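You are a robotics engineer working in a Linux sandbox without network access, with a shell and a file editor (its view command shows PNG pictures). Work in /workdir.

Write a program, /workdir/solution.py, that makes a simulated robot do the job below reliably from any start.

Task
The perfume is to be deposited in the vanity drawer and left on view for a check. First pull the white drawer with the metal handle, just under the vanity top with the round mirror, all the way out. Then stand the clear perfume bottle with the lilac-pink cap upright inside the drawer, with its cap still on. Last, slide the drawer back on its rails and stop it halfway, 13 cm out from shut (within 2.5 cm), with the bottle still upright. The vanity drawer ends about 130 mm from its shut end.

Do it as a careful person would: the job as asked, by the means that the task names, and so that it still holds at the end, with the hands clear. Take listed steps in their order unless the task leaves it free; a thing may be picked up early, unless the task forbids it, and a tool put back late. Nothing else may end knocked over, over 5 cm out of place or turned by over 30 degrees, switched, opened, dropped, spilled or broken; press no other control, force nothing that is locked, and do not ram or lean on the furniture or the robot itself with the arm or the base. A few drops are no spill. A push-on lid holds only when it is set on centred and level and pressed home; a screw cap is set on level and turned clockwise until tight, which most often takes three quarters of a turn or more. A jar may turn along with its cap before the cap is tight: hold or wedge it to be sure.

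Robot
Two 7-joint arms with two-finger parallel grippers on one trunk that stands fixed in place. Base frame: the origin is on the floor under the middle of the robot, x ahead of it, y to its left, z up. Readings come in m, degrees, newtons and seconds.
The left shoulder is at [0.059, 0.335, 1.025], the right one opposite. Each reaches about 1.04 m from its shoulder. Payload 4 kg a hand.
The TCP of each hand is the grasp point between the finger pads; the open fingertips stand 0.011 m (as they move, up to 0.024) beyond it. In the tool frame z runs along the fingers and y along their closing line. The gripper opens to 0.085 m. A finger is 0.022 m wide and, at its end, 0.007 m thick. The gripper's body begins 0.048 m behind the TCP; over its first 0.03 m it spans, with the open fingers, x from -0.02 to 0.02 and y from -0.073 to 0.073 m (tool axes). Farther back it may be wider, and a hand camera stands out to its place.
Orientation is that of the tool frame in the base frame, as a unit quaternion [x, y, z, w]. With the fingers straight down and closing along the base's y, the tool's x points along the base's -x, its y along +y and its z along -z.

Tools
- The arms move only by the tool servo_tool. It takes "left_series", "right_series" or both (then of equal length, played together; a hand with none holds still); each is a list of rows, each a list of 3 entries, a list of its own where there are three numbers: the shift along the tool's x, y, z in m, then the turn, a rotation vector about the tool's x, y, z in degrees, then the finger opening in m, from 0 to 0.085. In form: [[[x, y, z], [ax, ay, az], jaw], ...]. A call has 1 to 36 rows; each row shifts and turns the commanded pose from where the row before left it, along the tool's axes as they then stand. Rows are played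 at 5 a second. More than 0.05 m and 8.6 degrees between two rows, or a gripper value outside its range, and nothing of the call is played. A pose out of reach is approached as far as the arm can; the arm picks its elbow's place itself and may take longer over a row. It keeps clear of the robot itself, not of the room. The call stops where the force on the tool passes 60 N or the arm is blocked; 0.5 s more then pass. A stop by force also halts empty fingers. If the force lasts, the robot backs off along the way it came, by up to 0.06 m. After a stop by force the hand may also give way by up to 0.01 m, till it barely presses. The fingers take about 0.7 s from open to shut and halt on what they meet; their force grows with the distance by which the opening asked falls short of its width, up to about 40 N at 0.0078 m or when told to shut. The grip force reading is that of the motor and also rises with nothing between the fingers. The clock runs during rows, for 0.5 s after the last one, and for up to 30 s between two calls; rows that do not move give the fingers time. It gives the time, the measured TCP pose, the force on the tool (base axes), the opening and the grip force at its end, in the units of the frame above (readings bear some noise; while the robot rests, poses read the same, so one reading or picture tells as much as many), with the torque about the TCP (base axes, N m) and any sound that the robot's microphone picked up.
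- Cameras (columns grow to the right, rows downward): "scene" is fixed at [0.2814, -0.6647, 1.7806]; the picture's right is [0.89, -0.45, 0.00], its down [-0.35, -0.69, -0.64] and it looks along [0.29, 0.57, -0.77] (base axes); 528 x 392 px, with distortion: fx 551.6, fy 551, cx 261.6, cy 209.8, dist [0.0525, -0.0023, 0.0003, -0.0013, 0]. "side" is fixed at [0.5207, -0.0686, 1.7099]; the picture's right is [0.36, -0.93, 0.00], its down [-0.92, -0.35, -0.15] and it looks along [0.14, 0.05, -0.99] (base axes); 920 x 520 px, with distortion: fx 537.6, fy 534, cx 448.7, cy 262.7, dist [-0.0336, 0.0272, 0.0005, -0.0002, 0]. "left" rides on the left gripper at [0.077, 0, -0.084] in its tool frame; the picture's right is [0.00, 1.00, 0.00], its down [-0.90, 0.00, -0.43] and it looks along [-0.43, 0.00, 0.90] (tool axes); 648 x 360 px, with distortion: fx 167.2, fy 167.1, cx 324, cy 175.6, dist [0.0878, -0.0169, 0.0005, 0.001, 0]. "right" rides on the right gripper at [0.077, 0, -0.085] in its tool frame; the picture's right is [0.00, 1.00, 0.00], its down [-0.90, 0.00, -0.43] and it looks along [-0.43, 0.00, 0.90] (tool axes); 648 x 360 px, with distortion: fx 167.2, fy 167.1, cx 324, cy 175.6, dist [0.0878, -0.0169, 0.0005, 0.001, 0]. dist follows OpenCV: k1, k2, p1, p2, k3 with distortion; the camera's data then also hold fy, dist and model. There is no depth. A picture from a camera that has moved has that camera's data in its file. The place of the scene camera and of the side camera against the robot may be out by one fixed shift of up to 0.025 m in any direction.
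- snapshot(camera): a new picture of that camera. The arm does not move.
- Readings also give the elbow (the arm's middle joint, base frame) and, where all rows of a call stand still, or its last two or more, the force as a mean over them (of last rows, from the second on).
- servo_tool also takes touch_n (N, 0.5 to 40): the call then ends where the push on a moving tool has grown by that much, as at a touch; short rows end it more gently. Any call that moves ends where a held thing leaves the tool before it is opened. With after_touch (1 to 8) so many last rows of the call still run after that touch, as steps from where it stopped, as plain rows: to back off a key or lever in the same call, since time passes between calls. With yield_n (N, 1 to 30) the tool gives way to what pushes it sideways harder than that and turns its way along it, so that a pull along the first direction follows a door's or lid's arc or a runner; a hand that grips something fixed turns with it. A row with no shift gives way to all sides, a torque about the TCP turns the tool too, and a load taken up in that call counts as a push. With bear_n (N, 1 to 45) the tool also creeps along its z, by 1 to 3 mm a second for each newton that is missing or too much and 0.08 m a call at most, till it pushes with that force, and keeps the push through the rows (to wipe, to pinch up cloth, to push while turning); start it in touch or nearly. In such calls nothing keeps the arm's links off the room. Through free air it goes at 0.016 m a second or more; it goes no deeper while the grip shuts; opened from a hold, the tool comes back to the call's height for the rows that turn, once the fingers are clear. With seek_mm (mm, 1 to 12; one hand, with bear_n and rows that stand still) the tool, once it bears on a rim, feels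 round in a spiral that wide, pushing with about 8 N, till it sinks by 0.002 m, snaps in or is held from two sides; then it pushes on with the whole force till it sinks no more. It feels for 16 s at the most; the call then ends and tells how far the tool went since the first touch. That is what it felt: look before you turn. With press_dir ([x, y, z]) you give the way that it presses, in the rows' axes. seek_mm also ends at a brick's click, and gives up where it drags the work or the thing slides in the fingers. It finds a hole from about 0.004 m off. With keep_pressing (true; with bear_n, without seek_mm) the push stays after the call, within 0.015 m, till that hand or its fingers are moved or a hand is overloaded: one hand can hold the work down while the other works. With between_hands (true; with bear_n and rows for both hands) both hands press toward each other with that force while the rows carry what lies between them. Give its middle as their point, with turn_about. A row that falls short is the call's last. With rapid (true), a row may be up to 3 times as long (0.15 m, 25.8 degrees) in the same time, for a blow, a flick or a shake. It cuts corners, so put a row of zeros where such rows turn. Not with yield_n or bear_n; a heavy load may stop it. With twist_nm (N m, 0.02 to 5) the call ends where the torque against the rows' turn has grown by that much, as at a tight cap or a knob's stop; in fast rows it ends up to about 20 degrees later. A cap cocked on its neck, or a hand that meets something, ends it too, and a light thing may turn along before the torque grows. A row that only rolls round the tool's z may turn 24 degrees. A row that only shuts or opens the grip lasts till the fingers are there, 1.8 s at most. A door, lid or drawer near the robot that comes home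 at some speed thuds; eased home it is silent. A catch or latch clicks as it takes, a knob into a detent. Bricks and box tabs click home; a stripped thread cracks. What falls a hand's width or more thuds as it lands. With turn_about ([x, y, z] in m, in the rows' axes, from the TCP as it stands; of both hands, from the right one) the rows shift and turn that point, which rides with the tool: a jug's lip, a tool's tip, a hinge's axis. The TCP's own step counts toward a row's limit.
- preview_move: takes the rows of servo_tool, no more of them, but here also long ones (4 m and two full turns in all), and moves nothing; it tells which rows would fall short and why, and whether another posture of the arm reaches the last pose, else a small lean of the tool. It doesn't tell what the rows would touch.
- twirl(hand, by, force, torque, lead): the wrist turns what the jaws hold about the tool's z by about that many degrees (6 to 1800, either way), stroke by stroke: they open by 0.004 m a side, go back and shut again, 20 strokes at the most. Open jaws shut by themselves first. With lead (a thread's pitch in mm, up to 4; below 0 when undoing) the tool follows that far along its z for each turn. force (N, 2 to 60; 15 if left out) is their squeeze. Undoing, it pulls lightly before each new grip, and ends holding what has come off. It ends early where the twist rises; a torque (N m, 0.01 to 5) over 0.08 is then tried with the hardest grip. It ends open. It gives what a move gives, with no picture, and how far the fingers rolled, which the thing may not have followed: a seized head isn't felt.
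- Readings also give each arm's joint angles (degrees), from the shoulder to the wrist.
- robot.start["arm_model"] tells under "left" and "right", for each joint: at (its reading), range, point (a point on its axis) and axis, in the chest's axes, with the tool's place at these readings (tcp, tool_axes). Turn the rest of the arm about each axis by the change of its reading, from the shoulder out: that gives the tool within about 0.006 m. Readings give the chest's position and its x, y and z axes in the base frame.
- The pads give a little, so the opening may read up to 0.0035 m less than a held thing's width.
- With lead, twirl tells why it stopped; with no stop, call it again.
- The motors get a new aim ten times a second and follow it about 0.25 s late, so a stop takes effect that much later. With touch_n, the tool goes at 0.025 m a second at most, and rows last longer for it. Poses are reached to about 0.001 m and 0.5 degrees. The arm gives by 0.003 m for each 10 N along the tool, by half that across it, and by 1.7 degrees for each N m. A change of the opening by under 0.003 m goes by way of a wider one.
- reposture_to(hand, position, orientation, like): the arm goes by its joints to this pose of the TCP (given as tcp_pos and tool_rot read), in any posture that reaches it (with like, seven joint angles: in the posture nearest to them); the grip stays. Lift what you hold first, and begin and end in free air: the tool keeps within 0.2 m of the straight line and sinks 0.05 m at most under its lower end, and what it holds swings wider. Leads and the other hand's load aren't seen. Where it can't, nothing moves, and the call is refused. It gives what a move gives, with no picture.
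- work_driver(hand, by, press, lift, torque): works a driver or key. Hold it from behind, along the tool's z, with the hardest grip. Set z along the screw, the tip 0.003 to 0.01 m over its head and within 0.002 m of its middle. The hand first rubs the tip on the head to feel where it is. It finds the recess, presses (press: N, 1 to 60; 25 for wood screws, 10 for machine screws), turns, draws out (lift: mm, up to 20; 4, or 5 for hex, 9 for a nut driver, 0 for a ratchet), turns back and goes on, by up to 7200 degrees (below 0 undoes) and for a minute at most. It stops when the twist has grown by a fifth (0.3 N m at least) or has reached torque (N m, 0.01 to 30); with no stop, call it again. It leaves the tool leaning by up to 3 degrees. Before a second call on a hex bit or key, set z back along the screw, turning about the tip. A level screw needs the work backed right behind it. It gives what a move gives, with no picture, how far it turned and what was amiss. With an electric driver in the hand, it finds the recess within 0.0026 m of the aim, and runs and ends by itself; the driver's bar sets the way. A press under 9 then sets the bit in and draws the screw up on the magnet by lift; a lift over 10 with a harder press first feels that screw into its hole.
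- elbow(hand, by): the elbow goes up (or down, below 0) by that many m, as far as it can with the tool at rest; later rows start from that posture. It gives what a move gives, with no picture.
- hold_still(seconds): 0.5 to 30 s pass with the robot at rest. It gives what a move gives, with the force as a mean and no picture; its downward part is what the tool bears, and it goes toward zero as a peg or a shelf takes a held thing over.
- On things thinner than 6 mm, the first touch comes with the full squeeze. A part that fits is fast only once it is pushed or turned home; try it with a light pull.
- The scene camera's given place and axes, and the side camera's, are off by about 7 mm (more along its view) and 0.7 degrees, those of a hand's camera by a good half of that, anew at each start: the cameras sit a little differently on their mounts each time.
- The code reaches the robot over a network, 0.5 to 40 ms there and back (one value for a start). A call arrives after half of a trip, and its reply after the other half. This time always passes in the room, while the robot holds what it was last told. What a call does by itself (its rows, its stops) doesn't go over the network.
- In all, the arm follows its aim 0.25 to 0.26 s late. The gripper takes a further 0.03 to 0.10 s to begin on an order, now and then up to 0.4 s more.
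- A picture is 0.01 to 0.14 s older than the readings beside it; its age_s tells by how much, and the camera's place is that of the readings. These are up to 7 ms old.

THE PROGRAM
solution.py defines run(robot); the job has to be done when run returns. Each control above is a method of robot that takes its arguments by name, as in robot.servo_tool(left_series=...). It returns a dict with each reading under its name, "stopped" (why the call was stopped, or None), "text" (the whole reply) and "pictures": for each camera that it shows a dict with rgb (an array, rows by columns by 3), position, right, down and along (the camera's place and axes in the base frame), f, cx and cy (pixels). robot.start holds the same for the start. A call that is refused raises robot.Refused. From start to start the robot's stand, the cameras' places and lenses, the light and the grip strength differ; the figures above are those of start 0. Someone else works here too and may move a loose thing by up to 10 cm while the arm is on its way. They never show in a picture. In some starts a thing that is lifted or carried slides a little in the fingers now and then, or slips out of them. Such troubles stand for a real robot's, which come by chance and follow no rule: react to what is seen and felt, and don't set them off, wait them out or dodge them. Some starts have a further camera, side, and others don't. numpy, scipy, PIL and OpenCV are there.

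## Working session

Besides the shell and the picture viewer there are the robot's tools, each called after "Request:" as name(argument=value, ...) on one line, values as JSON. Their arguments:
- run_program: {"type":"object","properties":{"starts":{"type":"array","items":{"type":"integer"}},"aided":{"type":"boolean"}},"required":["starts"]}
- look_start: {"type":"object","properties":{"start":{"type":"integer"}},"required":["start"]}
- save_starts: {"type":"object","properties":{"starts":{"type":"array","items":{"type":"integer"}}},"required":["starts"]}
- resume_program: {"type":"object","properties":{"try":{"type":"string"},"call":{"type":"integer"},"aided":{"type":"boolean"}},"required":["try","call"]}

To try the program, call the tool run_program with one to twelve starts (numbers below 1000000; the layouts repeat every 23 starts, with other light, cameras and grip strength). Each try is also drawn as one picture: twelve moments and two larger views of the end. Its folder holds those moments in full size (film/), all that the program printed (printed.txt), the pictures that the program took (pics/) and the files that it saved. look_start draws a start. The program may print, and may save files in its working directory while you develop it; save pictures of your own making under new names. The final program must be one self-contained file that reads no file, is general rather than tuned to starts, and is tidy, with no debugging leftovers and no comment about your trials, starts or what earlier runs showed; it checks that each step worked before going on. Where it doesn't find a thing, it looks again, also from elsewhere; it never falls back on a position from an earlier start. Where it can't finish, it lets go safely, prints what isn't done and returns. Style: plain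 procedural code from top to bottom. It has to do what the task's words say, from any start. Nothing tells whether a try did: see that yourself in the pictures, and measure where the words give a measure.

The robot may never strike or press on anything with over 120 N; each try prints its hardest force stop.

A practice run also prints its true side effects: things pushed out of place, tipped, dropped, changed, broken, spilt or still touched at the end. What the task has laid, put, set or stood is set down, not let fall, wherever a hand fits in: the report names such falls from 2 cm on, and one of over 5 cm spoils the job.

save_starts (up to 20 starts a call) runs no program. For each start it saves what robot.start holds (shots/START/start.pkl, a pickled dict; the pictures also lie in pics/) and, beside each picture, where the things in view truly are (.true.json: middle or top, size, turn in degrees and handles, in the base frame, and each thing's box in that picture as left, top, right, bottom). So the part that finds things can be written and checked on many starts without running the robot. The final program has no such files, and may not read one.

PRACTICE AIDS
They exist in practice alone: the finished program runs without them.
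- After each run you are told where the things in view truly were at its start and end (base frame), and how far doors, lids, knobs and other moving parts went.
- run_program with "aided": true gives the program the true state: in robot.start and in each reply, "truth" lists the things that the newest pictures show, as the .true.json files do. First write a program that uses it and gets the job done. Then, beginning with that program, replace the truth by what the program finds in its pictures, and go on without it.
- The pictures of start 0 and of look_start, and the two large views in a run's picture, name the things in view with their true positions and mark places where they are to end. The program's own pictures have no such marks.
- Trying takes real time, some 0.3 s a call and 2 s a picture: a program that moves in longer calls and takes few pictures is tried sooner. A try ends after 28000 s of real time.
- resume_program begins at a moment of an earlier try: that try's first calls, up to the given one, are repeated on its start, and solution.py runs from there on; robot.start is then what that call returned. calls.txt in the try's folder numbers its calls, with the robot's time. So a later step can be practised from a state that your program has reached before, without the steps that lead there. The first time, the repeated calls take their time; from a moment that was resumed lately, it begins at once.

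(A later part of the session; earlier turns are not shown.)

Request:
run_program(starts=[0,3,4,5,6,7,8,9], aided=true)

```text
start 0: the program ran to its end; ended at 86 s after 60 calls; force stops 0; side effects: none; picture: runs/007_start0/film.png
truly, at the start (base frame, m): vanity drawer middle [0.896, 0.126, 0.626], slid to 0.0 (shut 0.0, open 0.26); perfume bottle middle [0.859, 0.096, 0.788], turned -45.0 degrees; dropper teat middle [0.564, 0.259, 0.77], slid to -0.0 (shut 0.0, open 0.002); dropper teat middle [0.561, 0.262, 0.77], slid to -0.0 (shut 0.0, open 0.002); dropper teat middle [0.618, 0.232, 0.766], slid to -0.0 (shut 0.0, open 0.002); long dropper middle [0.607, 0.311, 0.763], turned -42.0 degrees; large amber bottle middle [0.583, 0.349, 0.811], turned -45.0 degrees; short dropper middle [0.643, 0.262, 0.765], turned -42.0 degrees; begun small amber bottle middle [0.633, 0.289, 0.784], turned -45.0 degrees; dropper teat middle [0.665, 0.186, 0.765], slid to -0.0 (shut 0.0, open 0.002); dropper teat middle [0.667, 0.184, 0.766], slid to -0.0 (shut 0.0, open 0.002); unused small amber bottle middle [0.69, 0.236, 0.784], turned 5.0 degrees; short dropper middle [0.692, 0.214, 0.765], turned -41.0 degrees; unused small amber bottle middle [0.741, 0.184, 0.784], turned 55.0 degrees; dropper teat middle [0.726, 0.14, 0.765], slid to -0.0 (shut 0.0, open 0.002); dropper teat middle [0.729, 0.137, 0.766], slid to -0.0 (shut 0.0, open 0.002)
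truly, at the end (base frame, m): vanity drawer middle [0.802, 0.033, 0.626], slid to 0.132 (shut 0.0, open 0.26); perfume bottle middle [0.735, -0.001, 0.614], turned -88.0 degrees; vanity drawer top [0.815, 0.049, 0.581], turned -45.0 degrees; dropper teat middle [0.729, 0.137, 0.766], slid to -0.0 (shut 0.0, open 0.002); dropper teat middle [0.726, 0.14, 0.765], slid to -0.0 (shut 0.0, open 0.002); dropper teat middle [0.667, 0.184, 0.766], slid to -0.0 (shut 0.0, open 0.002); short dropper middle [0.755, 0.165, 0.765], turned -46.0 degrees; perfume cap middle [0.735, -0.001, 0.651], turned -88.0 degrees; unused small amber bottle middle [0.741, 0.184, 0.784], turned 55.0 degrees; short dropper middle [0.692, 0.214, 0.765], turned -41.0 degrees; unused small amber bottle middle [0.69, 0.236, 0.784], turned 5.0 degrees; dropper teat middle [0.618, 0.232, 0.766], slid to -0.0 (shut 0.0, open 0.002); short dropper middle [0.643, 0.262, 0.765], turned -42.0 degrees; dropper teat middle [0.564, 0.259, 0.77], slid to -0.0 (shut 0.0, open 0.002); dropper teat middle [0.561, 0.262, 0.77], slid to -0.0 (shut 0.0, open 0.002); begun small amber bottle middle [0.633, 0.289, 0.784], turned -45.0 degrees
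truly, parts that move: vanity drawer slides from 0 (shut) to 260 (open) mm: 0 at the start, 0 to 260 on the way, 132 at the end; dropper teat slides from 0 (shut) to 2 (open) mm: -0 at the start, -0 to -0 on the way, -0 at the end; hair clip's sprung leg turns from 0 (shut) to 14 (open) degrees: -0 at the start, -0 to -0 on the way, -0 at the end

start 3: the program ran to its end; ended at 81 s after 60 calls; force stops 0; side effects: none; picture: runs/007_start3/film.png
truly, at the start (base frame, m): vanity drawer middle [0.896, 0.126, 0.626], slid to 0.0 (shut 0.0, open 0.26); perfume bottle middle [0.859, 0.096, 0.788], turned -45.0 degrees; dropper teat middle [0.564, 0.259, 0.77], slid to -0.0 (shut 0.0, open 0.002); dropper teat middle [0.561, 0.262, 0.77], slid to -0.0 (shut 0.0, open 0.002); dropper teat middle [0.618, 0.232, 0.766], slid to -0.0 (shut 0.0, open 0.002); dropper teat middle [0.615, 0.234, 0.765], slid to -0.0 (shut 0.0, open 0.002); long dropper middle [0.607, 0.311, 0.763], turned -42.0 degrees; large amber bottle middle [0.583, 0.349, 0.811], turned -45.0 degrees; short dropper middle [0.643, 0.262, 0.765], turned -42.0 degrees; begun small amber bottle middle [0.633, 0.289, 0.784], turned -45.0 degrees; dropper teat middle [0.665, 0.186, 0.765], slid to -0.0 (shut 0.0, open 0.002); dropper teat middle [0.667, 0.184, 0.766], slid to -0.0 (shut 0.0, open 0.002); unused small amber bottle middle [0.69, 0.236, 0.784], turned 5.0 degrees; short dropper middle [0.692, 0.214, 0.765], turned -41.0 degrees; unused small amber bottle middle [0.741, 0.184, 0.784], turned 55.0 degrees; dropper teat middle [0.726, 0.14, 0.765], slid to -0.0 (shut 0.0, open 0.002)
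truly, at the end (base frame, m): vanity drawer middle [0.802, 0.033, 0.626], slid to 0.1319 (shut 0.0, open 0.26); perfume bottle middle [0.736, -0.013, 0.614], turned -90.0 degrees; dropper teat middle [0.729, 0.137, 0.766], slid to -0.0 (shut 0.0, open 0.002); dropper teat middle [0.726, 0.14, 0.765], slid to -0.0 (shut 0.0, open 0.002); dropper teat middle [0.667, 0.184, 0.766], slid to -0.0 (shut 0.0, open 0.002); perfume cap middle [0.736, -0.013, 0.651], turned -90.0 degrees; short dropper middle [0.755, 0.165, 0.765], turned -46.0 degrees; dropper teat middle [0.665, 0.186, 0.765], slid to -0.0 (shut 0.0, open 0.002); unused small amber bottle middle [0.741, 0.184, 0.784], turned 55.0 degrees; short dropper middle [0.692, 0.214, 0.765], turned -41.0 degrees; unused small amber bottle middle [0.69, 0.236, 0.784], turned 5.0 degrees; dropper teat middle [0.618, 0.232, 0.766], slid to -0.0 (shut 0.0, open 0.002); dropper teat middle [0.615, 0.234, 0.765], slid to -0.0 (shut 0.0, open 0.002); short dropper middle [0.643, 0.262, 0.765], turned -42.0 degrees; dropper teat middle [0.564, 0.259, 0.77], slid to -0.0 (shut 0.0, open 0.002); dropper teat middle [0.561, 0.262, 0.77], slid to -0.0 (shut 0.0, open 0.002)
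truly, parts that move: vanity drawer slides from 0 (shut) to 260 (open) mm: 0 at the start, 0 to 260 on the way, 131.9 at the end; dropper teat slides from 0 (shut) to 2 (open) mm: -0 at the start, -0 to -0 on the way, -0 at the end

start 4: the program ran to its end; ended at 86 s after 60 calls; force stops 0; side effects: none; picture: runs/007_start4/film.png
truly, at the start (base frame, m): vanity drawer middle [0.895, 0.197, 0.626], slid to 0.0 (shut 0.0, open 0.26); perfume bottle middle [0.859, 0.167, 0.788], turned -45.0 degrees; dropper teat middle [0.564, 0.33, 0.77], slid to -0.0 (shut 0.0, open 0.002); dropper teat middle [0.561, 0.333, 0.77], slid to -0.0 (shut 0.0, open 0.002); large amber bottle middle [0.583, 0.42, 0.811], turned -45.0 degrees; begun small amber bottle middle [0.633, 0.36, 0.784], turned -45.0 degrees; dropper teat middle [0.618, 0.303, 0.766], slid to -0.0 (shut 0.0, open 0.002); long dropper middle [0.607, 0.381, 0.763], turned -42.0 degrees; dropper teat middle [0.615, 0.305, 0.765], slid to -0.0 (shut 0.0, open 0.002); short dropper middle [0.642, 0.333, 0.765], turned -42.0 degrees; unused small amber bottle middle [0.69, 0.307, 0.784], turned 5.0 degrees; dropper teat middle [0.665, 0.257, 0.765], slid to -0.0 (shut 0.0, open 0.002); dropper teat middle [0.667, 0.255, 0.766], slid to -0.0 (shut 0.0, open 0.002); short dropper middle [0.692, 0.285, 0.765], turned -41.0 degrees; unused small amber bottle middle [0.741, 0.254, 0.784], turned 55.0 degrees; dropper teat middle [0.726, 0.21, 0.765], slid to -0.0 (shut 0.0, open 0.002)
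truly, at the end (base frame, m): vanity drawer middle [0.803, 0.104, 0.626], slid to 0.1314 (shut 0.0, open 0.26); perfume bottle middle [0.735, 0.057, 0.614], turned -90.0 degrees; dropper teat middle [0.728, 0.208, 0.766], slid to -0.0 (shut 0.0, open 0.002); perfume cap middle [0.735, 0.057, 0.651], turned -90.0 degrees; dropper teat middle [0.667, 0.255, 0.766], slid to -0.0 (shut 0.0, open 0.002); short dropper middle [0.755, 0.236, 0.765], turned -46.0 degrees; unused small amber bottle middle [0.741, 0.254, 0.784], turned 55.0 degrees; short dropper middle [0.692, 0.285, 0.765], turned -41.0 degrees; unused small amber bottle middle [0.69, 0.307, 0.784], turned 5.0 degrees; dropper teat middle [0.618, 0.303, 0.766], slid to -0.0 (shut 0.0, open 0.002); short dropper middle [0.642, 0.333, 0.765], turned -42.0 degrees; dropper teat middle [0.564, 0.33, 0.77], slid to -0.0 (shut 0.0, open 0.002); dropper teat middle [0.561, 0.333, 0.77], slid to -0.0 (shut 0.0, open 0.002); begun small amber bottle middle [0.633, 0.36, 0.784], turned -45.0 degrees; long dropper middle [0.607, 0.381, 0.763], turned -42.0 degrees; large amber bottle middle [0.583, 0.42, 0.811], turned -45.0 degrees
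truly, parts that move: vanity drawer slides from 0 (shut) to 260 (open) mm: 0 at the start, 0 to 260 on the way, 131.4 at the end; dropper teat slides from 0 (shut) to 2 (open) mm: -0 at the start, -0 to -0 on the way, -0 at the end

start 5: the program ran to its end; ended at 83 s after 60 calls; force stops 0; side effects: none; picture: runs/007_start5/film.png
truly, at the start (base frame, m): vanity drawer middle [0.86, 0.232, 0.626], slid to 0.0 (shut 0.0, open 0.26); perfume bottle middle [0.824, 0.202, 0.788], turned -45.0 degrees; dropper teat middle [0.632, 0.29, 0.766], slid to -0.0 (shut 0.0, open 0.002); dropper teat middle [0.629, 0.292, 0.765], slid to -0.0 (shut 0.0, open 0.002); dropper teat middle [0.583, 0.338, 0.766], slid to -0.0 (shut 0.0, open 0.002); dropper teat middle [0.58, 0.34, 0.765], slid to -0.0 (shut 0.0, open 0.002); unused small amber bottle middle [0.655, 0.342, 0.784], turned 5.0 degrees; short dropper middle [0.656, 0.32, 0.765], turned -41.0 degrees; short dropper middle [0.607, 0.368, 0.765], turned -42.0 degrees; dropper teat middle [0.529, 0.365, 0.77], slid to -0.0 (shut 0.0, open 0.002); begun small amber bottle middle [0.598, 0.395, 0.784], turned -45.0 degrees; dropper teat middle [0.526, 0.368, 0.77], slid to -0.0 (shut 0.0, open 0.002); unused small amber bottle middle [0.706, 0.289, 0.784], turned 55.0 degrees; long dropper middle [0.572, 0.416, 0.763], turned -42.0 degrees; dropper teat middle [0.691, 0.245, 0.765], slid to -0.0 (shut 0.0, open 0.002); dropper teat middle [0.693, 0.243, 0.766], slid to -0.0 (shut 0.0, open 0.002)
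truly, at the end (base frame, m): vanity drawer middle [0.769, 0.14, 0.626], slid to 0.1296 (shut 0.0, open 0.26); perfume bottle middle [0.701, 0.091, 0.614], turned -90.0 degrees; dropper teat middle [0.693, 0.243, 0.766], slid to -0.0 (shut 0.0, open 0.002); dropper teat middle [0.691, 0.245, 0.765], slid to -0.0 (shut 0.0, open 0.002); short dropper middle [0.72, 0.271, 0.765], turned -46.0 degrees; dropper teat middle [0.632, 0.29, 0.766], slid to -0.0 (shut 0.0, open 0.002); perfume cap middle [0.701, 0.091, 0.651], turned -90.0 degrees; dropper teat middle [0.629, 0.292, 0.765], slid to -0.0 (shut 0.0, open 0.002); unused small amber bottle middle [0.706, 0.289, 0.784], turned 55.0 degrees; short dropper middle [0.656, 0.32, 0.765], turned -41.0 degrees; unused small amber bottle middle [0.655, 0.342, 0.784], turned 5.0 degrees; dropper teat middle [0.583, 0.338, 0.766], slid to -0.0 (shut 0.0, open 0.002); dropper teat middle [0.58, 0.34, 0.765], slid to -0.0 (shut 0.0, open 0.002); short dropper middle [0.607, 0.368, 0.765], turned -42.0 degrees; dropper teat middle [0.526, 0.368, 0.77], slid to -0.0 (shut 0.0, open 0.002); begun small amber bottle middle [0.598, 0.395, 0.784], turned -45.0 degrees
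truly, parts that move: vanity drawer slides from 0 (shut) to 260 (open) mm: 0 at the start, 0 to 260 on the way, 129.6 at the end; dropper teat slides from 0 (shut) to 2 (open) mm: -0 at the start, -0 to -0 on the way, -0 at the end

start 6: the program ran to its end; ended at 85 s after 60 calls; force stops 0; side effects: none; picture: runs/007_start6/film.png
truly, at the start (base frame, m): vanity drawer middle [0.896, 0.126, 0.626], slid to 0.0 (shut 0.0, open 0.26); perfume bottle middle [0.859, 0.095, 0.788], turned -45.0 degrees; dropper teat middle [0.562, 0.262, 0.77], slid to -0.0 (shut 0.0, open 0.002); dropper teat middle [0.565, 0.259, 0.77], slid to -0.0 (shut 0.0, open 0.002); dropper teat middle [0.618, 0.232, 0.766], slid to -0.0 (shut 0.0, open 0.002); dropper teat middle [0.615, 0.234, 0.765], slid to -0.0 (shut 0.0, open 0.002); long dropper middle [0.607, 0.31, 0.763], turned -42.0 degrees; large amber bottle middle [0.583, 0.349, 0.811], turned -45.0 degrees; begun small amber bottle middle [0.633, 0.289, 0.784], turned -45.0 degrees; short dropper middle [0.643, 0.262, 0.765], turned -42.0 degrees; dropper teat middle [0.665, 0.186, 0.765], slid to -0.0 (shut 0.0, open 0.002); dropper teat middle [0.667, 0.184, 0.766], slid to -0.0 (shut 0.0, open 0.002); unused small amber bottle middle [0.69, 0.236, 0.784], turned 5.0 degrees; short dropper middle [0.692, 0.214, 0.765], turned -41.0 degrees; unused small amber bottle middle [0.741, 0.183, 0.784], turned 55.0 degrees; dropper teat middle [0.726, 0.139, 0.765], slid to -0.0 (shut 0.0, open 0.002)
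truly, at the end (base frame, m): vanity drawer middle [0.804, 0.035, 0.626], slid to 0.1291 (shut 0.0, open 0.26); perfume bottle middle [0.738, -0.004, 0.614], turned -90.0 degrees; dropper teat middle [0.729, 0.137, 0.766], slid to -0.0 (shut 0.0, open 0.002); dropper teat middle [0.667, 0.184, 0.766], slid to -0.0 (shut 0.0, open 0.002); short dropper middle [0.755, 0.165, 0.765], turned -46.0 degrees; perfume cap middle [0.738, -0.004, 0.651], turned -90.0 degrees; unused small amber bottle middle [0.741, 0.183, 0.784], turned 55.0 degrees; short dropper middle [0.692, 0.214, 0.765], turned -41.0 degrees; unused small amber bottle middle [0.69, 0.236, 0.784], turned 5.0 degrees; begun small amber bottle middle [0.633, 0.289, 0.784], turned -45.0 degrees; long dropper middle [0.607, 0.31, 0.763], turned -42.0 degrees; large amber bottle middle [0.583, 0.349, 0.811], turned -45.0 degrees; dropper teat middle [0.937, -0.138, 0.885], slid to -0.0 (shut 0.0, open 0.002); labelled stock bottle's dropper middle [0.938, -0.139, 0.818], turned -50.0 degrees; dropper teat middle [0.94, -0.141, 0.885], slid to -0.0 (shut 0.0, open 0.002); large labelled serum bottle middle [0.938, -0.139, 0.811], turned -50.0 degrees
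truly, parts that move: vanity drawer slides from 0 (shut) to 260 (open) mm: 0 at the start, 0 to 260 on the way, 129.1 at the end; dropper teat slides from 0 (shut) to 2 (open) mm: -0 at the start, -0 to -0 on the way, -0 at the end

start 7: the program ran to its end; ended at 88 s after 60 calls; force stops 0; side effects: none; picture: runs/007_start7/film.png
truly, at the start (base frame, m): vanity drawer middle [0.895, 0.197, 0.626], slid to 0.0 (shut 0.0, open 0.26); perfume bottle middle [0.859, 0.167, 0.788], turned -45.0 degrees; dropper teat middle [0.564, 0.33, 0.77], slid to -0.0 (shut 0.0, open 0.002); dropper teat middle [0.561, 0.333, 0.77], slid to -0.0 (shut 0.0, open 0.002); dropper teat middle [0.618, 0.303, 0.766], slid to -0.0 (shut 0.0, open 0.002); long dropper middle [0.607, 0.381, 0.763], turned -42.0 degrees; large amber bottle middle [0.583, 0.42, 0.811], turned -45.0 degrees; short dropper middle [0.642, 0.333, 0.765], turned -42.0 degrees; begun small amber bottle middle [0.633, 0.36, 0.784], turned -45.0 degrees; dropper teat middle [0.667, 0.255, 0.766], slid to -0.0 (shut 0.0, open 0.002); unused small amber bottle middle [0.69, 0.307, 0.784], turned 5.0 degrees; short dropper middle [0.692, 0.285, 0.765], turned -41.0 degrees; unused small amber bottle middle [0.741, 0.254, 0.784], turned 55.0 degrees; dropper teat middle [0.728, 0.208, 0.766], slid to -0.0 (shut 0.0, open 0.002); short dropper middle [0.755, 0.236, 0.765], turned -46.0 degrees; balm pot middle [0.684, 0.6, 1.09], turned -45.0 degrees
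truly, at the end (base frame, m): vanity drawer middle [0.803, 0.104, 0.626], slid to 0.1311 (shut 0.0, open 0.26); perfume bottle middle [0.735, 0.057, 0.614], turned -90.0 degrees; dropper teat middle [0.728, 0.208, 0.766], slid to -0.0 (shut 0.0, open 0.002); dropper teat middle [0.667, 0.255, 0.766], slid to -0.0 (shut 0.0, open 0.002); perfume cap middle [0.735, 0.057, 0.651], turned -90.0 degrees; short dropper middle [0.755, 0.236, 0.765], turned -46.0 degrees; unused small amber bottle middle [0.741, 0.254, 0.784], turned 55.0 degrees; unused small amber bottle middle [0.69, 0.307, 0.784], turned 5.0 degrees; short dropper middle [0.642, 0.333, 0.765], turned -42.0 degrees; begun small amber bottle middle [0.633, 0.36, 0.784], turned -45.0 degrees; long dropper middle [0.607, 0.381, 0.763], turned -42.0 degrees; large amber bottle middle [0.583, 0.42, 0.811], turned -45.0 degrees; dropper teat middle [0.937, -0.067, 0.885], slid to -0.0 (shut 0.0, open 0.002); labelled stock bottle's dropper middle [0.938, -0.068, 0.818], turned -50.0 degrees; dropper teat middle [0.94, -0.07, 0.885], slid to -0.0 (shut 0.0, open 0.002); large labelled serum bottle middle [0.938, -0.068, 0.811], turned -50.0 degrees
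truly, parts that move: vanity drawer slides from 0 (shut) to 260 (open) mm: 0 at the start, 0 to 260 on the way, 131.1 at the end; dropper teat slides from 0 (shut) to 2 (open) mm: -0 at the start, -0 to -0 on the way, -0 at the end

start 8: the program ran to its end; ended at 83 s after 60 calls; force stops 0; side effects: none; picture: runs/007_start8/film.png
truly, at the start (base frame, m): vanity drawer middle [0.86, 0.232, 0.626], slid to 0.0 (shut 0.0, open 0.26); perfume bottle middle [0.824, 0.202, 0.788], turned -45.0 degrees; dropper teat middle [0.529, 0.365, 0.77], slid to -0.0 (shut 0.0, open 0.002); dropper teat middle [0.526, 0.368, 0.77], slid to -0.0 (shut 0.0, open 0.002); large amber bottle middle [0.547, 0.455, 0.811], turned -45.0 degrees; dropper teat middle [0.583, 0.338, 0.766], slid to -0.0 (shut 0.0, open 0.002); long dropper middle [0.572, 0.417, 0.763], turned -42.0 degrees; begun small amber bottle middle [0.598, 0.395, 0.784], turned -45.0 degrees; short dropper middle [0.607, 0.368, 0.765], turned -42.0 degrees; dropper teat middle [0.629, 0.292, 0.765], slid to -0.0 (shut 0.0, open 0.002); dropper teat middle [0.632, 0.29, 0.766], slid to -0.0 (shut 0.0, open 0.002); unused small amber bottle middle [0.655, 0.342, 0.784], turned 5.0 degrees; short dropper middle [0.656, 0.32, 0.765], turned -41.0 degrees; unused small amber bottle middle [0.706, 0.29, 0.784], turned 55.0 degrees; dropper teat middle [0.691, 0.246, 0.765], slid to -0.0 (shut 0.0, open 0.002); dropper teat middle [0.693, 0.243, 0.766], slid to -0.0 (shut 0.0, open 0.002)
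truly, at the end (base frame, m): vanity drawer middle [0.768, 0.14, 0.626], slid to 0.1297 (shut 0.0, open 0.26); perfume bottle middle [0.702, 0.094, 0.614], turned -89.0 degrees; dropper teat middle [0.693, 0.243, 0.766], slid to -0.0 (shut 0.0, open 0.002); dropper teat middle [0.691, 0.246, 0.765], slid to -0.0 (shut 0.0, open 0.002); dropper teat middle [0.632, 0.29, 0.766], slid to -0.0 (shut 0.0, open 0.002); short dropper middle [0.72, 0.271, 0.765], turned -46.0 degrees; perfume cap middle [0.702, 0.094, 0.651], turned -89.0 degrees; unused small amber bottle middle [0.706, 0.29, 0.784], turned 55.0 degrees; short dropper middle [0.656, 0.32, 0.765], turned -41.0 degrees; unused small amber bottle middle [0.655, 0.342, 0.784], turned 5.0 degrees; dropper teat middle [0.583, 0.338, 0.766], slid to -0.0 (shut 0.0, open 0.002); short dropper middle [0.607, 0.368, 0.765], turned -42.0 degrees; dropper teat middle [0.529, 0.365, 0.77], slid to -0.0 (shut 0.0, open 0.002); begun small amber bottle middle [0.598, 0.395, 0.784], turned -45.0 degrees; long dropper middle [0.572, 0.417, 0.763], turned -42.0 degrees; large amber bottle middle [0.547, 0.455, 0.811], turned -45.0 degrees
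truly, parts that move: vanity drawer slides from 0 (shut) to 260 (open) mm: 0 at the start, 0 to 260 on the way, 129.7 at the end; dropper teat slides from 0 (shut) to 2 (open) mm: -0 at the start, -0 to -0 on the way, -0 at the end

start 9: the program ran to its end; ended at 86 s after 60 calls; force stops 0; side effects: none; picture: runs/007_start9/film.png
truly, at the start (base frame, m): vanity drawer middle [0.896, 0.126, 0.626], slid to 0.0 (shut 0.0, open 0.26); perfume bottle middle [0.859, 0.096, 0.788], turned -45.0 degrees; dropper teat middle [0.564, 0.259, 0.77], slid to -0.0 (shut 0.0, open 0.002); dropper teat middle [0.561, 0.262, 0.77], slid to -0.0 (shut 0.0, open 0.002); dropper teat middle [0.618, 0.232, 0.766], slid to -0.0 (shut 0.0, open 0.002); large amber bottle middle [0.583, 0.349, 0.811], turned -45.0 degrees; long dropper middle [0.607, 0.311, 0.763], turned -42.0 degrees; begun small amber bottle middle [0.633, 0.289, 0.784], turned -45.0 degrees; short dropper middle [0.643, 0.262, 0.765], turned -42.0 degrees; dropper teat middle [0.667, 0.184, 0.766], slid to -0.0 (shut 0.0, open 0.002); unused small amber bottle middle [0.69, 0.236, 0.784], turned 5.0 degrees; short dropper middle [0.692, 0.214, 0.765], turned -41.0 degrees; unused small amber bottle middle [0.741, 0.184, 0.784], turned 55.0 degrees; dropper teat middle [0.729, 0.137, 0.766], slid to -0.0 (shut 0.0, open 0.002); short dropper middle [0.755, 0.165, 0.765], turned -46.0 degrees; perfume cap middle [0.859, 0.096, 0.825], turned -45.0 degrees
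truly, at the end (base frame, m): vanity drawer middle [0.802, 0.033, 0.626], slid to 0.1318 (shut 0.0, open 0.26); perfume bottle middle [0.735, -0.012, 0.614], turned -90.0 degrees; vanity drawer top [0.815, 0.049, 0.581], turned -45.0 degrees; dropper teat middle [0.729, 0.137, 0.766], slid to -0.0 (shut 0.0, open 0.002); dropper teat middle [0.726, 0.14, 0.765], slid to -0.0 (shut 0.0, open 0.002); dropper teat middle [0.667, 0.184, 0.766], slid to -0.0 (shut 0.0, open 0.002); short dropper middle [0.755, 0.165, 0.765], turned -46.0 degrees; perfume cap middle [0.735, -0.012, 0.651], turned -90.0 degrees; unused small amber bottle middle [0.741, 0.184, 0.784], turned 55.0 degrees; unused small amber bottle middle [0.69, 0.236, 0.784], turned 5.0 degrees; dropper teat middle [0.618, 0.232, 0.766], slid to -0.0 (shut 0.0, open 0.002); short dropper middle [0.643, 0.262, 0.765], turned -42.0 degrees; begun small amber bottle middle [0.633, 0.289, 0.784], turned -45.0 degrees; long dropper middle [0.607, 0.311, 0.763], turned -42.0 degrees; large amber bottle middle [0.583, 0.349, 0.811], turned -45.0 degrees; dropper teat middle [0.937, -0.137, 0.885], slid to -0.0 (shut 0.0, open 0.002)
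truly, parts that move: vanity drawer slides from 0 (shut) to 260 (open) mm: 0 at the start, 0 to 260 on the way, 131.8 at the end; dropper teat slides from 0 (shut) to 2 (open) mm: -0 at the start, -0 to -0 on the way, -0 at the end
```

```bash
cd /workdir; for s in 0 3 4 5 6 7 8 9; do echo "== $s"; grep -E "^(b2|g|lift|mid|mid2|over|low0|low|down) bottle" runs/007_start$s/log.txt | awk '{printf "%s ", $1; for(i=6;i<=NF;i++) printf "%s ", $i; printf "| "}' | sed 's/rel//g; s/0\.0/./g'; echo; done
```

```text
== 0
b2 -45.0 0  [ .361 -.339 -.93 ] .852 | g -45.0 0  [ .011 -.006 -.027] .266 | lift -44.0 0  [ .007 -.009 -.022] .266 | mid -45.0 0  [ .015 -.012 -.025] .266 | mid2 -9. 1  [ .004 .041 -.029] .266 | over -9. 3  [ .001 .07 -.03 ] .266 | low0 -91.0 3  [ .002 .069 -.035] .266 | low -9. 3  [ .001 .069 -.025] .266 | down -9. 5  [ .004 .081 -.022] .266 | 
== 3
b2 -45.0 0  [ .36 -.36 -.914] .853 | g -45.0 0  [ .02 -.021 -.064] .264 | lift -45.0 0  [ .021 -.024 -.062] .264 | mid -45.0 0  [ .016 -.018 -.059] .264 | mid2 -9. 0  [ .003 -.025 -.058] .264 | over -9. 0  [ .002 -.025 -.065] .264 | low0 -9. 0  [-.001 -.025 -.067] .264 | low -9. 2  [-.001 .018 -.091] .264 | down -9. 1  [ 0. .013 -.091] .264 | 
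== 4
b2 -45.0 0  [ .355 -.347 -.898] .851 | g -45.0 0  [ .01 -.014 -.052] .269 | lift -45.0 0  [ .012 -.008 -.046] .269 | mid -45.0 0  [ .007 -.012 -.05 ] .264 | mid2 -9. 0  [ 0. -.011 -.052] .264 | over -9. 0  [ 0. -.014 -.05 ] .264 | low0 -9. 0  [ 0. -.014 -.054] .264 | low -9. 0  [ .001 -.014 -.044] .264 | down -9. 0  [-.003 -.011 -.049] .264 | 
== 5
b2 -45.0 0  [ .355 -.351 -.904] .853 | g -45.0 0  [-.013 .01 -.053] .262 | lift -44.0 3  [-.006 .005 -.311] .274 | mid -44.0 3  [-.01 .005 -.315] .274 | mid2 -89.0 3  [ .003 .003 -.31 ] .274 | over -89.0 3  [-.004 .007 -.315] .274 | low0 -89.0 3  [ .003 .009 -.315] .274 | low -89.0 3  [-.003 .011 -.312] .274 | down -9. 6  [ 0. .021 -.326] .274 | 
== 6
b2 -45.0 0  [ .371 -.348 -.893] .852 | g -44.0 0  [-.002 -.005 -.046] .268 | lift -44.0 0  [ .002 .001 -.045] .268 | mid -45.0 0  [-.035 .034 -.058] .264 | mid2 -9. 1  [-.002 .044 -.059] .264 | over -9. 0  [-.005 .045 -.062] .264 | low0 -9. 1  [-.004 .046 -.064] .264 | low -9. 1  [ .004 .082 -.074] .264 | down -9. 2  [ .004 .079 -.076] .264 | 
== 7
b2 -45.0 0  [ .36 -.365 -.918] .854 | g -45.0 0  [ 0. 0. -.038] .27 | lift -45.0 1  [ .001 .005 -.034] .27 | mid -45.0 0  [ .001 0. -.035] .27 | mid2 -9. 0  [ .001 -.007 -.039] .27 | over -9. 1  [-.003 -.007 -.037] .27 | low0 -9. 0  [ 0. -.001 -.036] .27 | low -9. 1  [-.003 -.003 -.041] .26 | down -9. 0  [-.003 -.007 -.038] .26 | 
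== 8
b2 -45.0 0  [ .353 -.353 -.913] .854 | g -44.0 0  [ .001 -.003 -.048] .269 | lift -44.0 0  [ .004 -.004 -.045] .269 | mid -44.0 0  [-.002 -.004 -.051] .269 | mid2 -9. 0  [ .002 .002 -.045] .269 | over -9. 0  [-.004 .001 -.047] .269 | low0 -89.0 0  [ .004 -.003 -.05 ] .265 | low -89.0 0  [ 0. -.008 -.049] .265 | down -89.0 0  [ .003 -.006 -.048] .265 | 
== 9
b2 -45.0 0  [ .37 -.357 -.916] .852 | g -44.0 0  [ .006 -.003 -.052] .264 | lift -44.0 0  [ .005 .001 -.05 ] .264 | mid -44.0 0  [ .007 .001 -.058] .264 | mid2 -9. 1  [ 0. .012 -.061] .264 | over -9. 1  [-.003 .012 -.051] .264 | low0 -9. 1  [ .001 .01 -.059] .264 | low -9. 1  [ .001 .015 -.056] .264 | down -9. 1  [ .006 .014 -.057] .264 | 
```

```bash
cd /workdir && ls -la . dev runs && cat solution.py
```

```text
.:
total 36
drwxr-xr-x  7 agent agent 4096 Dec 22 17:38 .
drwxr-xr-x 22 root  root  4096 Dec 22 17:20 ..
drwxr-xr-x  2 agent agent 4096 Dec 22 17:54 dev
drwxr-xr-x  2 agent agent 4096 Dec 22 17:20 pics
drwxr-xr-x 17 agent agent 4096 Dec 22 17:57 runs
drwxr-xr-x 42 agent agent 4096 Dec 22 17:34 shots
-rw-r--r--  1 agent agent 6303 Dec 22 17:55 solution.py
drwxr-xr-x  3 agent agent 4096 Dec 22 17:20 start0

dev:
total 4400
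drwxr-xr-x 2 agent agent    4096 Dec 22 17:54 .
drwxr-xr-x 7 agent agent    4096 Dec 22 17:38 ..
-rw-r--r-- 1 agent agent    1693 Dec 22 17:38 base.py
-rw-r--r-- 1 agent agent    6474 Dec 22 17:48 cal.pkl
-rw-r--r-- 1 agent agent    3850 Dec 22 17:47 cal.py
-rw-r--r-- 1 agent agent    2215 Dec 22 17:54 clr.py
-rw-r--r-- 1 agent agent     853 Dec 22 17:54 data.py
-rw-r--r-- 1 agent agent    2238 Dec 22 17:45 geo.py
-rw-r--r-- 1 agent agent    1197 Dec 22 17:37 kin.py
-rw-r--r-- 1 agent agent 2612648 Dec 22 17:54 m1.png
-rw-r--r-- 1 agent agent 1809441 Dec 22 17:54 m2.png
-rw-r--r-- 1 agent agent     578 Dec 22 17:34 mont.py
-rw-r--r-- 1 agent agent     607 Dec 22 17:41 pm.py
-rw-r--r-- 1 agent agent     664 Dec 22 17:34 summ.py
-rw-r--r-- 1 agent agent     442 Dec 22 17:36 t1.py
-rw-r--r-- 1 agent agent    1282 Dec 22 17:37 t2.py
-rw-r--r-- 1 agent agent     465 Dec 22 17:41 t3.py
-rw-r--r-- 1 agent agent     345 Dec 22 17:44 t4.py
-rw-r--r-- 1 agent agent     403 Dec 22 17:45 t5.py
-rw-r--r-- 1 agent agent     737 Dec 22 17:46 t6.py
-rw-r--r-- 1 agent agent    1003 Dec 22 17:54 t7.py

runs:
total 68
drwxr-xr-x 17 agent agent 4096 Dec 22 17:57 .
drwxr-xr-x  7 agent agent 4096 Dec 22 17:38 ..
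drwxr-xr-x  3 agent agent 4096 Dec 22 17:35 003_start14
drwxr-xr-x  4 agent agent 4096 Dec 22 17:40 004_start18
drwxr-xr-x  4 agent agent 4096 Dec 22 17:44 005_start18
drwxr-xr-x  4 agent agent 4096 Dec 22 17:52 006_start0
drwxr-xr-x  4 agent agent 4096 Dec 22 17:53 006_start1
drwxr-xr-x  4 agent agent 4096 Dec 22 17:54 006_start2
drwxr-xr-x  4 agent agent 4096 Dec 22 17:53 006_start24
drwxr-xr-x  4 agent agent 4096 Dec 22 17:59 007_start0
drwxr-xr-x  4 agent agent 4096 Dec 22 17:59 007_start3
drwxr-xr-x  4 agent agent 4096 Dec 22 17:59 007_start4
drwxr-xr-x  4 agent agent 4096 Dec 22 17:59 007_start5
drwxr-xr-x  4 agent agent 4096 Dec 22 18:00 007_start6
drwxr-xr-x  4 agent agent 4096 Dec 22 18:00 007_start7
drwxr-xr-x  4 agent agent 4096 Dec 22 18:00 007_start8
drwxr-xr-x  4 agent agent 4096 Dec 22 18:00 007_start9
import numpy as np, cv2, pickle
from scipy.spatial.transform import Rotation as Rot
np.set_printoptions(precision=4,suppress=True,linewidth=150)
Z=np.array([0,0,1.])
S={}
LOG=[]
_print=print
def print(*a): LOG.append(' '.join(str(x) for x in a))
def ori(z,x):
    z=z/np.linalg.norm(z); x=x-z*(x@z); x/=np.linalg.norm(x)
    return np.c_[x,np.cross(z,x),z]
def pose(h): return np.array(S['r'][h+'_tcp_pos']),Rot.from_quat(S['r'][h+'_tool_rot']).as_matrix()
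def rows_to(p,R,P,Rt,jaw,step=0.04,turn=7.5):
    rv=Rot.from_matrix(R.T@Rt).as_rotvec()
    n=max(1,int(np.ceil(max(np.linalg.norm(P-p)/step,np.degrees(np.linalg.norm(rv))/turn))))
    rows=[]; r=R.copy(); dr=Rot.from_rotvec(rv/n).as_matrix()
    for i in range(n):
        rows.append([(r.T@(P-p)/n).tolist(),np.degrees(rv/n).tolist(),float(jaw)]); r=r@dr
    return rows
def move(robot,h,P,Rt=None,jaw=None,step=0.04,**kw):
    p,R=pose(h)
    if Rt is None: Rt=R
    if jaw is None: jaw=S[h]
    S[h]=jaw
    rows=rows_to(p,R,np.array(P),Rt,jaw,step)
    for i in range(0,len(rows),36):
        r=robot.servo_tool(**{h+'_series':rows[i:i+36]},**kw); S['r']=r
        if r['stopped']: break
    p,R=pose(h)
    print(h,'t',r['t'],'err',p-P,round(np.degrees(Rot.from_matrix(R.T@Rt).magnitude()),1),'F',r[h+'_contact_force'],'T',r[h+'_wrist_torque'],'open',r[h+'_opening'],r[h+'_grasp_force'],'q',r[h+'_joint angles'],r['stopped'],list(r.get('pictures',{}).keys()))
    return r
def grip(robot,h,jaw):
    S[h]=jaw
    r=robot.servo_tool(**{h+'_series':[[[0,0,0],[0,0,0],jaw]]*3}); S['r']=r
    print(h,'grip',r[h+'_opening'],r[h+'_grasp_force'],'F',r[h+'_contact_force'],'T',r[h+'_wrist_torque'])
    return r
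PICS=[]
def snap(robot,cam,name=''):
    r=robot.snapshot(camera=cam); p=r['pictures'][cam]; PICS.append((name,cam,p,{k:v for k,v in S['r'].items() if k!='pictures'})); return p
def truth(r,name):
    for t in r.get('truth',[]):
        if t['name']==name: return t
def snap(robot,cam,name=''):
    r=robot.snapshot(camera=cam); p=r['pictures'][cam]; rr={k:v for k,v in S['r'].items() if k!='pictures'}; rr['truth']=r.get('truth'); PICS.append((name,cam,p,rr))
    b=truth(r,'perfume bottle')
    if b: S['b']=b; print(name,'bottle',b['centre'],b['yaw'],b['tilt'],'rel',np.array(b['centre'])-pose('left')[0],S['r']['left_opening'])
    return p
def lean(f,t):
    t=np.radians(t); return ori(f*np.sin(t)-Z*np.cos(t),f)
def hd(d): d=np.radians(d); return np.array([np.cos(d),np.sin(d),0])
def run(robot):
  try: job(robot)
  except Exception as e: _print('EXC',e)
  finally: open('log.txt','w').write('\n'.join(LOG)); pickle.dump(PICS,open('pics.pkl','wb'))
def job(robot):
    S['r']=robot.start; S['left']=S['right']=0.085
    for c,p in robot.start['pictures'].items(): PICS.append(('start',c,p,{k:v for k,v in robot.start.items() if k!='pictures'}))
    dr=truth(robot.start,'vanity drawer'); a=np.array(dr['axis'],float); a/=np.linalg.norm(a); u=np.cross(Z,a)
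    S['b']=truth(robot.start,'perfume bottle')
    o=np.array(dr['handles'][0]); o[2]=0
    W=lambda U,A,z:o+U*u+A*a+z*Z
    move(robot,'right',[0.45,-0.3,1.0])
    move(robot,'left',[0.47,0.2,1.05])
    r=robot.reposture_to(hand='left',position=[0.55,0.2,1.03],orientation=Rot.from_matrix(lean(hd(-30),25)).as_quat().tolist(),like=[0,30,-20,95,0,40,20]); S['r']=r; print(r['t'],r['left_joint angles'])
    snap(robot,'left','s1')
    move(robot,'left',[0.58,0.0,1.0]); snap(robot,'left','s2')
    move(robot,'left',W(-0.12,-0.06,0.95),lean(u,25)); snap(robot,'left','s3')
    move(robot,'left',W(-0.2,0.1,0.95),lean(u,25)); snap(robot,'left','s4')
    move(robot,'left',W(-0.25,-0.05,0.98),lean(u,25))
    def hand(yaw,pitch):
        yaw,pitch=np.radians([yaw,pitch])
        z=(-a*np.cos(yaw)+u*np.sin(yaw))*np.cos(pitch)-Z*np.sin(pitch)
        return ori(z,np.cross(Z,z))
    r=move(robot,'right',W(-0.11,0.25,0.86),hand(20,35))
    R=hand(20,15)
    move(robot,'right',W(-0.08,0.12,0.73),R); snap(robot,'right','h1')
    move(robot,'right',W(-0.06,0.09,0.62),R); snap(robot,'right','h2')
    move(robot,'right',W(-0.045,0.055,0.67),R); snap(robot,'right','h3')
    move(robot,'right',W(-0.04,0.03,0.662),R,jaw=0.04)
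    move(robot,'right',W(-0.04,0.03,0.662)+0.06*R[:,2],R,touch_n=3,step=0.005)
    p,_=pose('right'); print('touch',(p-o)@u,(p-o)@a,p[2])
    move(robot,'right',p-0.006*R[:,2],R)
    grip(robot,'right',0)
    p0,_=pose('right')
    r=move(robot,'right',p0+a*0.3,R,step=0.01,touch_n=12)
    print('pulled',(pose('right')[0]-p0)@a)
    move(robot,'left',W(-0.17,0.11,0.83),lean(u,25)); snap(robot,'left','d1')
    move(robot,'left',W(-0.05,0.11,0.85),lean(u,25)); snap(robot,'left','d2')
    RL=lean(u,30)
    move(robot,'left',W(-0.1,-0.02,0.92),RL); snap(robot,'left','b1')
    for k in range(4):
        b=np.array(S['b']['centre']); b[2]=0.755+0.038
        move(robot,'left',b-0.1*RL[:,2],RL); snap(robot,'left','b2')
        if np.linalg.norm(b[:2]-S['b']['centre'][:2])>0.004: continue
        move(robot,'left',b,RL,step=0.02); snap(robot,'left','b3')
        if np.linalg.norm(b[:2]-S['b']['centre'][:2])<0.004: break
        move(robot,'left',b-0.1*RL[:,2],RL)
    grip(robot,'left',0); snap(robot,'left','g')
    move(robot,'left',b+0.03*Z,RL,step=0.01); snap(robot,'left','lift')
    RD=lean((u+a)/2**.5,30)
    move(robot,'left',W(-0.025,-0.04,0.823),RL,step=0.02); snap(robot,'left','mid')
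    move(robot,'left',W(-0.025,0.1,0.823),RD,step=0.02); snap(robot,'left','mid2')
    move(robot,'left',W(-0.025,0.165,0.823),RD,step=0.02); snap(robot,'left','over')
    move(robot,'left',W(-0.025,0.165,0.74),RD,step=0.02); snap(robot,'left','low0')
    move(robot,'left',W(-0.025,0.165,0.66),RD,step=0.02); snap(robot,'left','low')
    move(robot,'left',W(-0.025,0.165,0.61),RD,step=0.004,touch_n=2); snap(robot,'left','down')
    print('set',pose('left')[0][2])
    grip(robot,'left',0.042); p,_=pose('left')
    move(robot,'left',p+0.06*Z,RD,step=0.015,touch_n=5)
    move(robot,'left',W(-0.025,0.165,0.80),RD,step=0.03,touch_n=5); snap(robot,'left','up')
    move(robot,'left',W(-0.12,0.05,0.86),lean(u,25),jaw=0.085); snap(robot,'left','up2')
    move(robot,'right',p0+a*0.13,R,step=0.008,touch_n=15)
    grip(robot,'right',0.04)
    move(robot,'right',pose('right')[0]-0.07*R[:,2],R); snap(robot,'left','end'); snap(robot,'right','endr')
```

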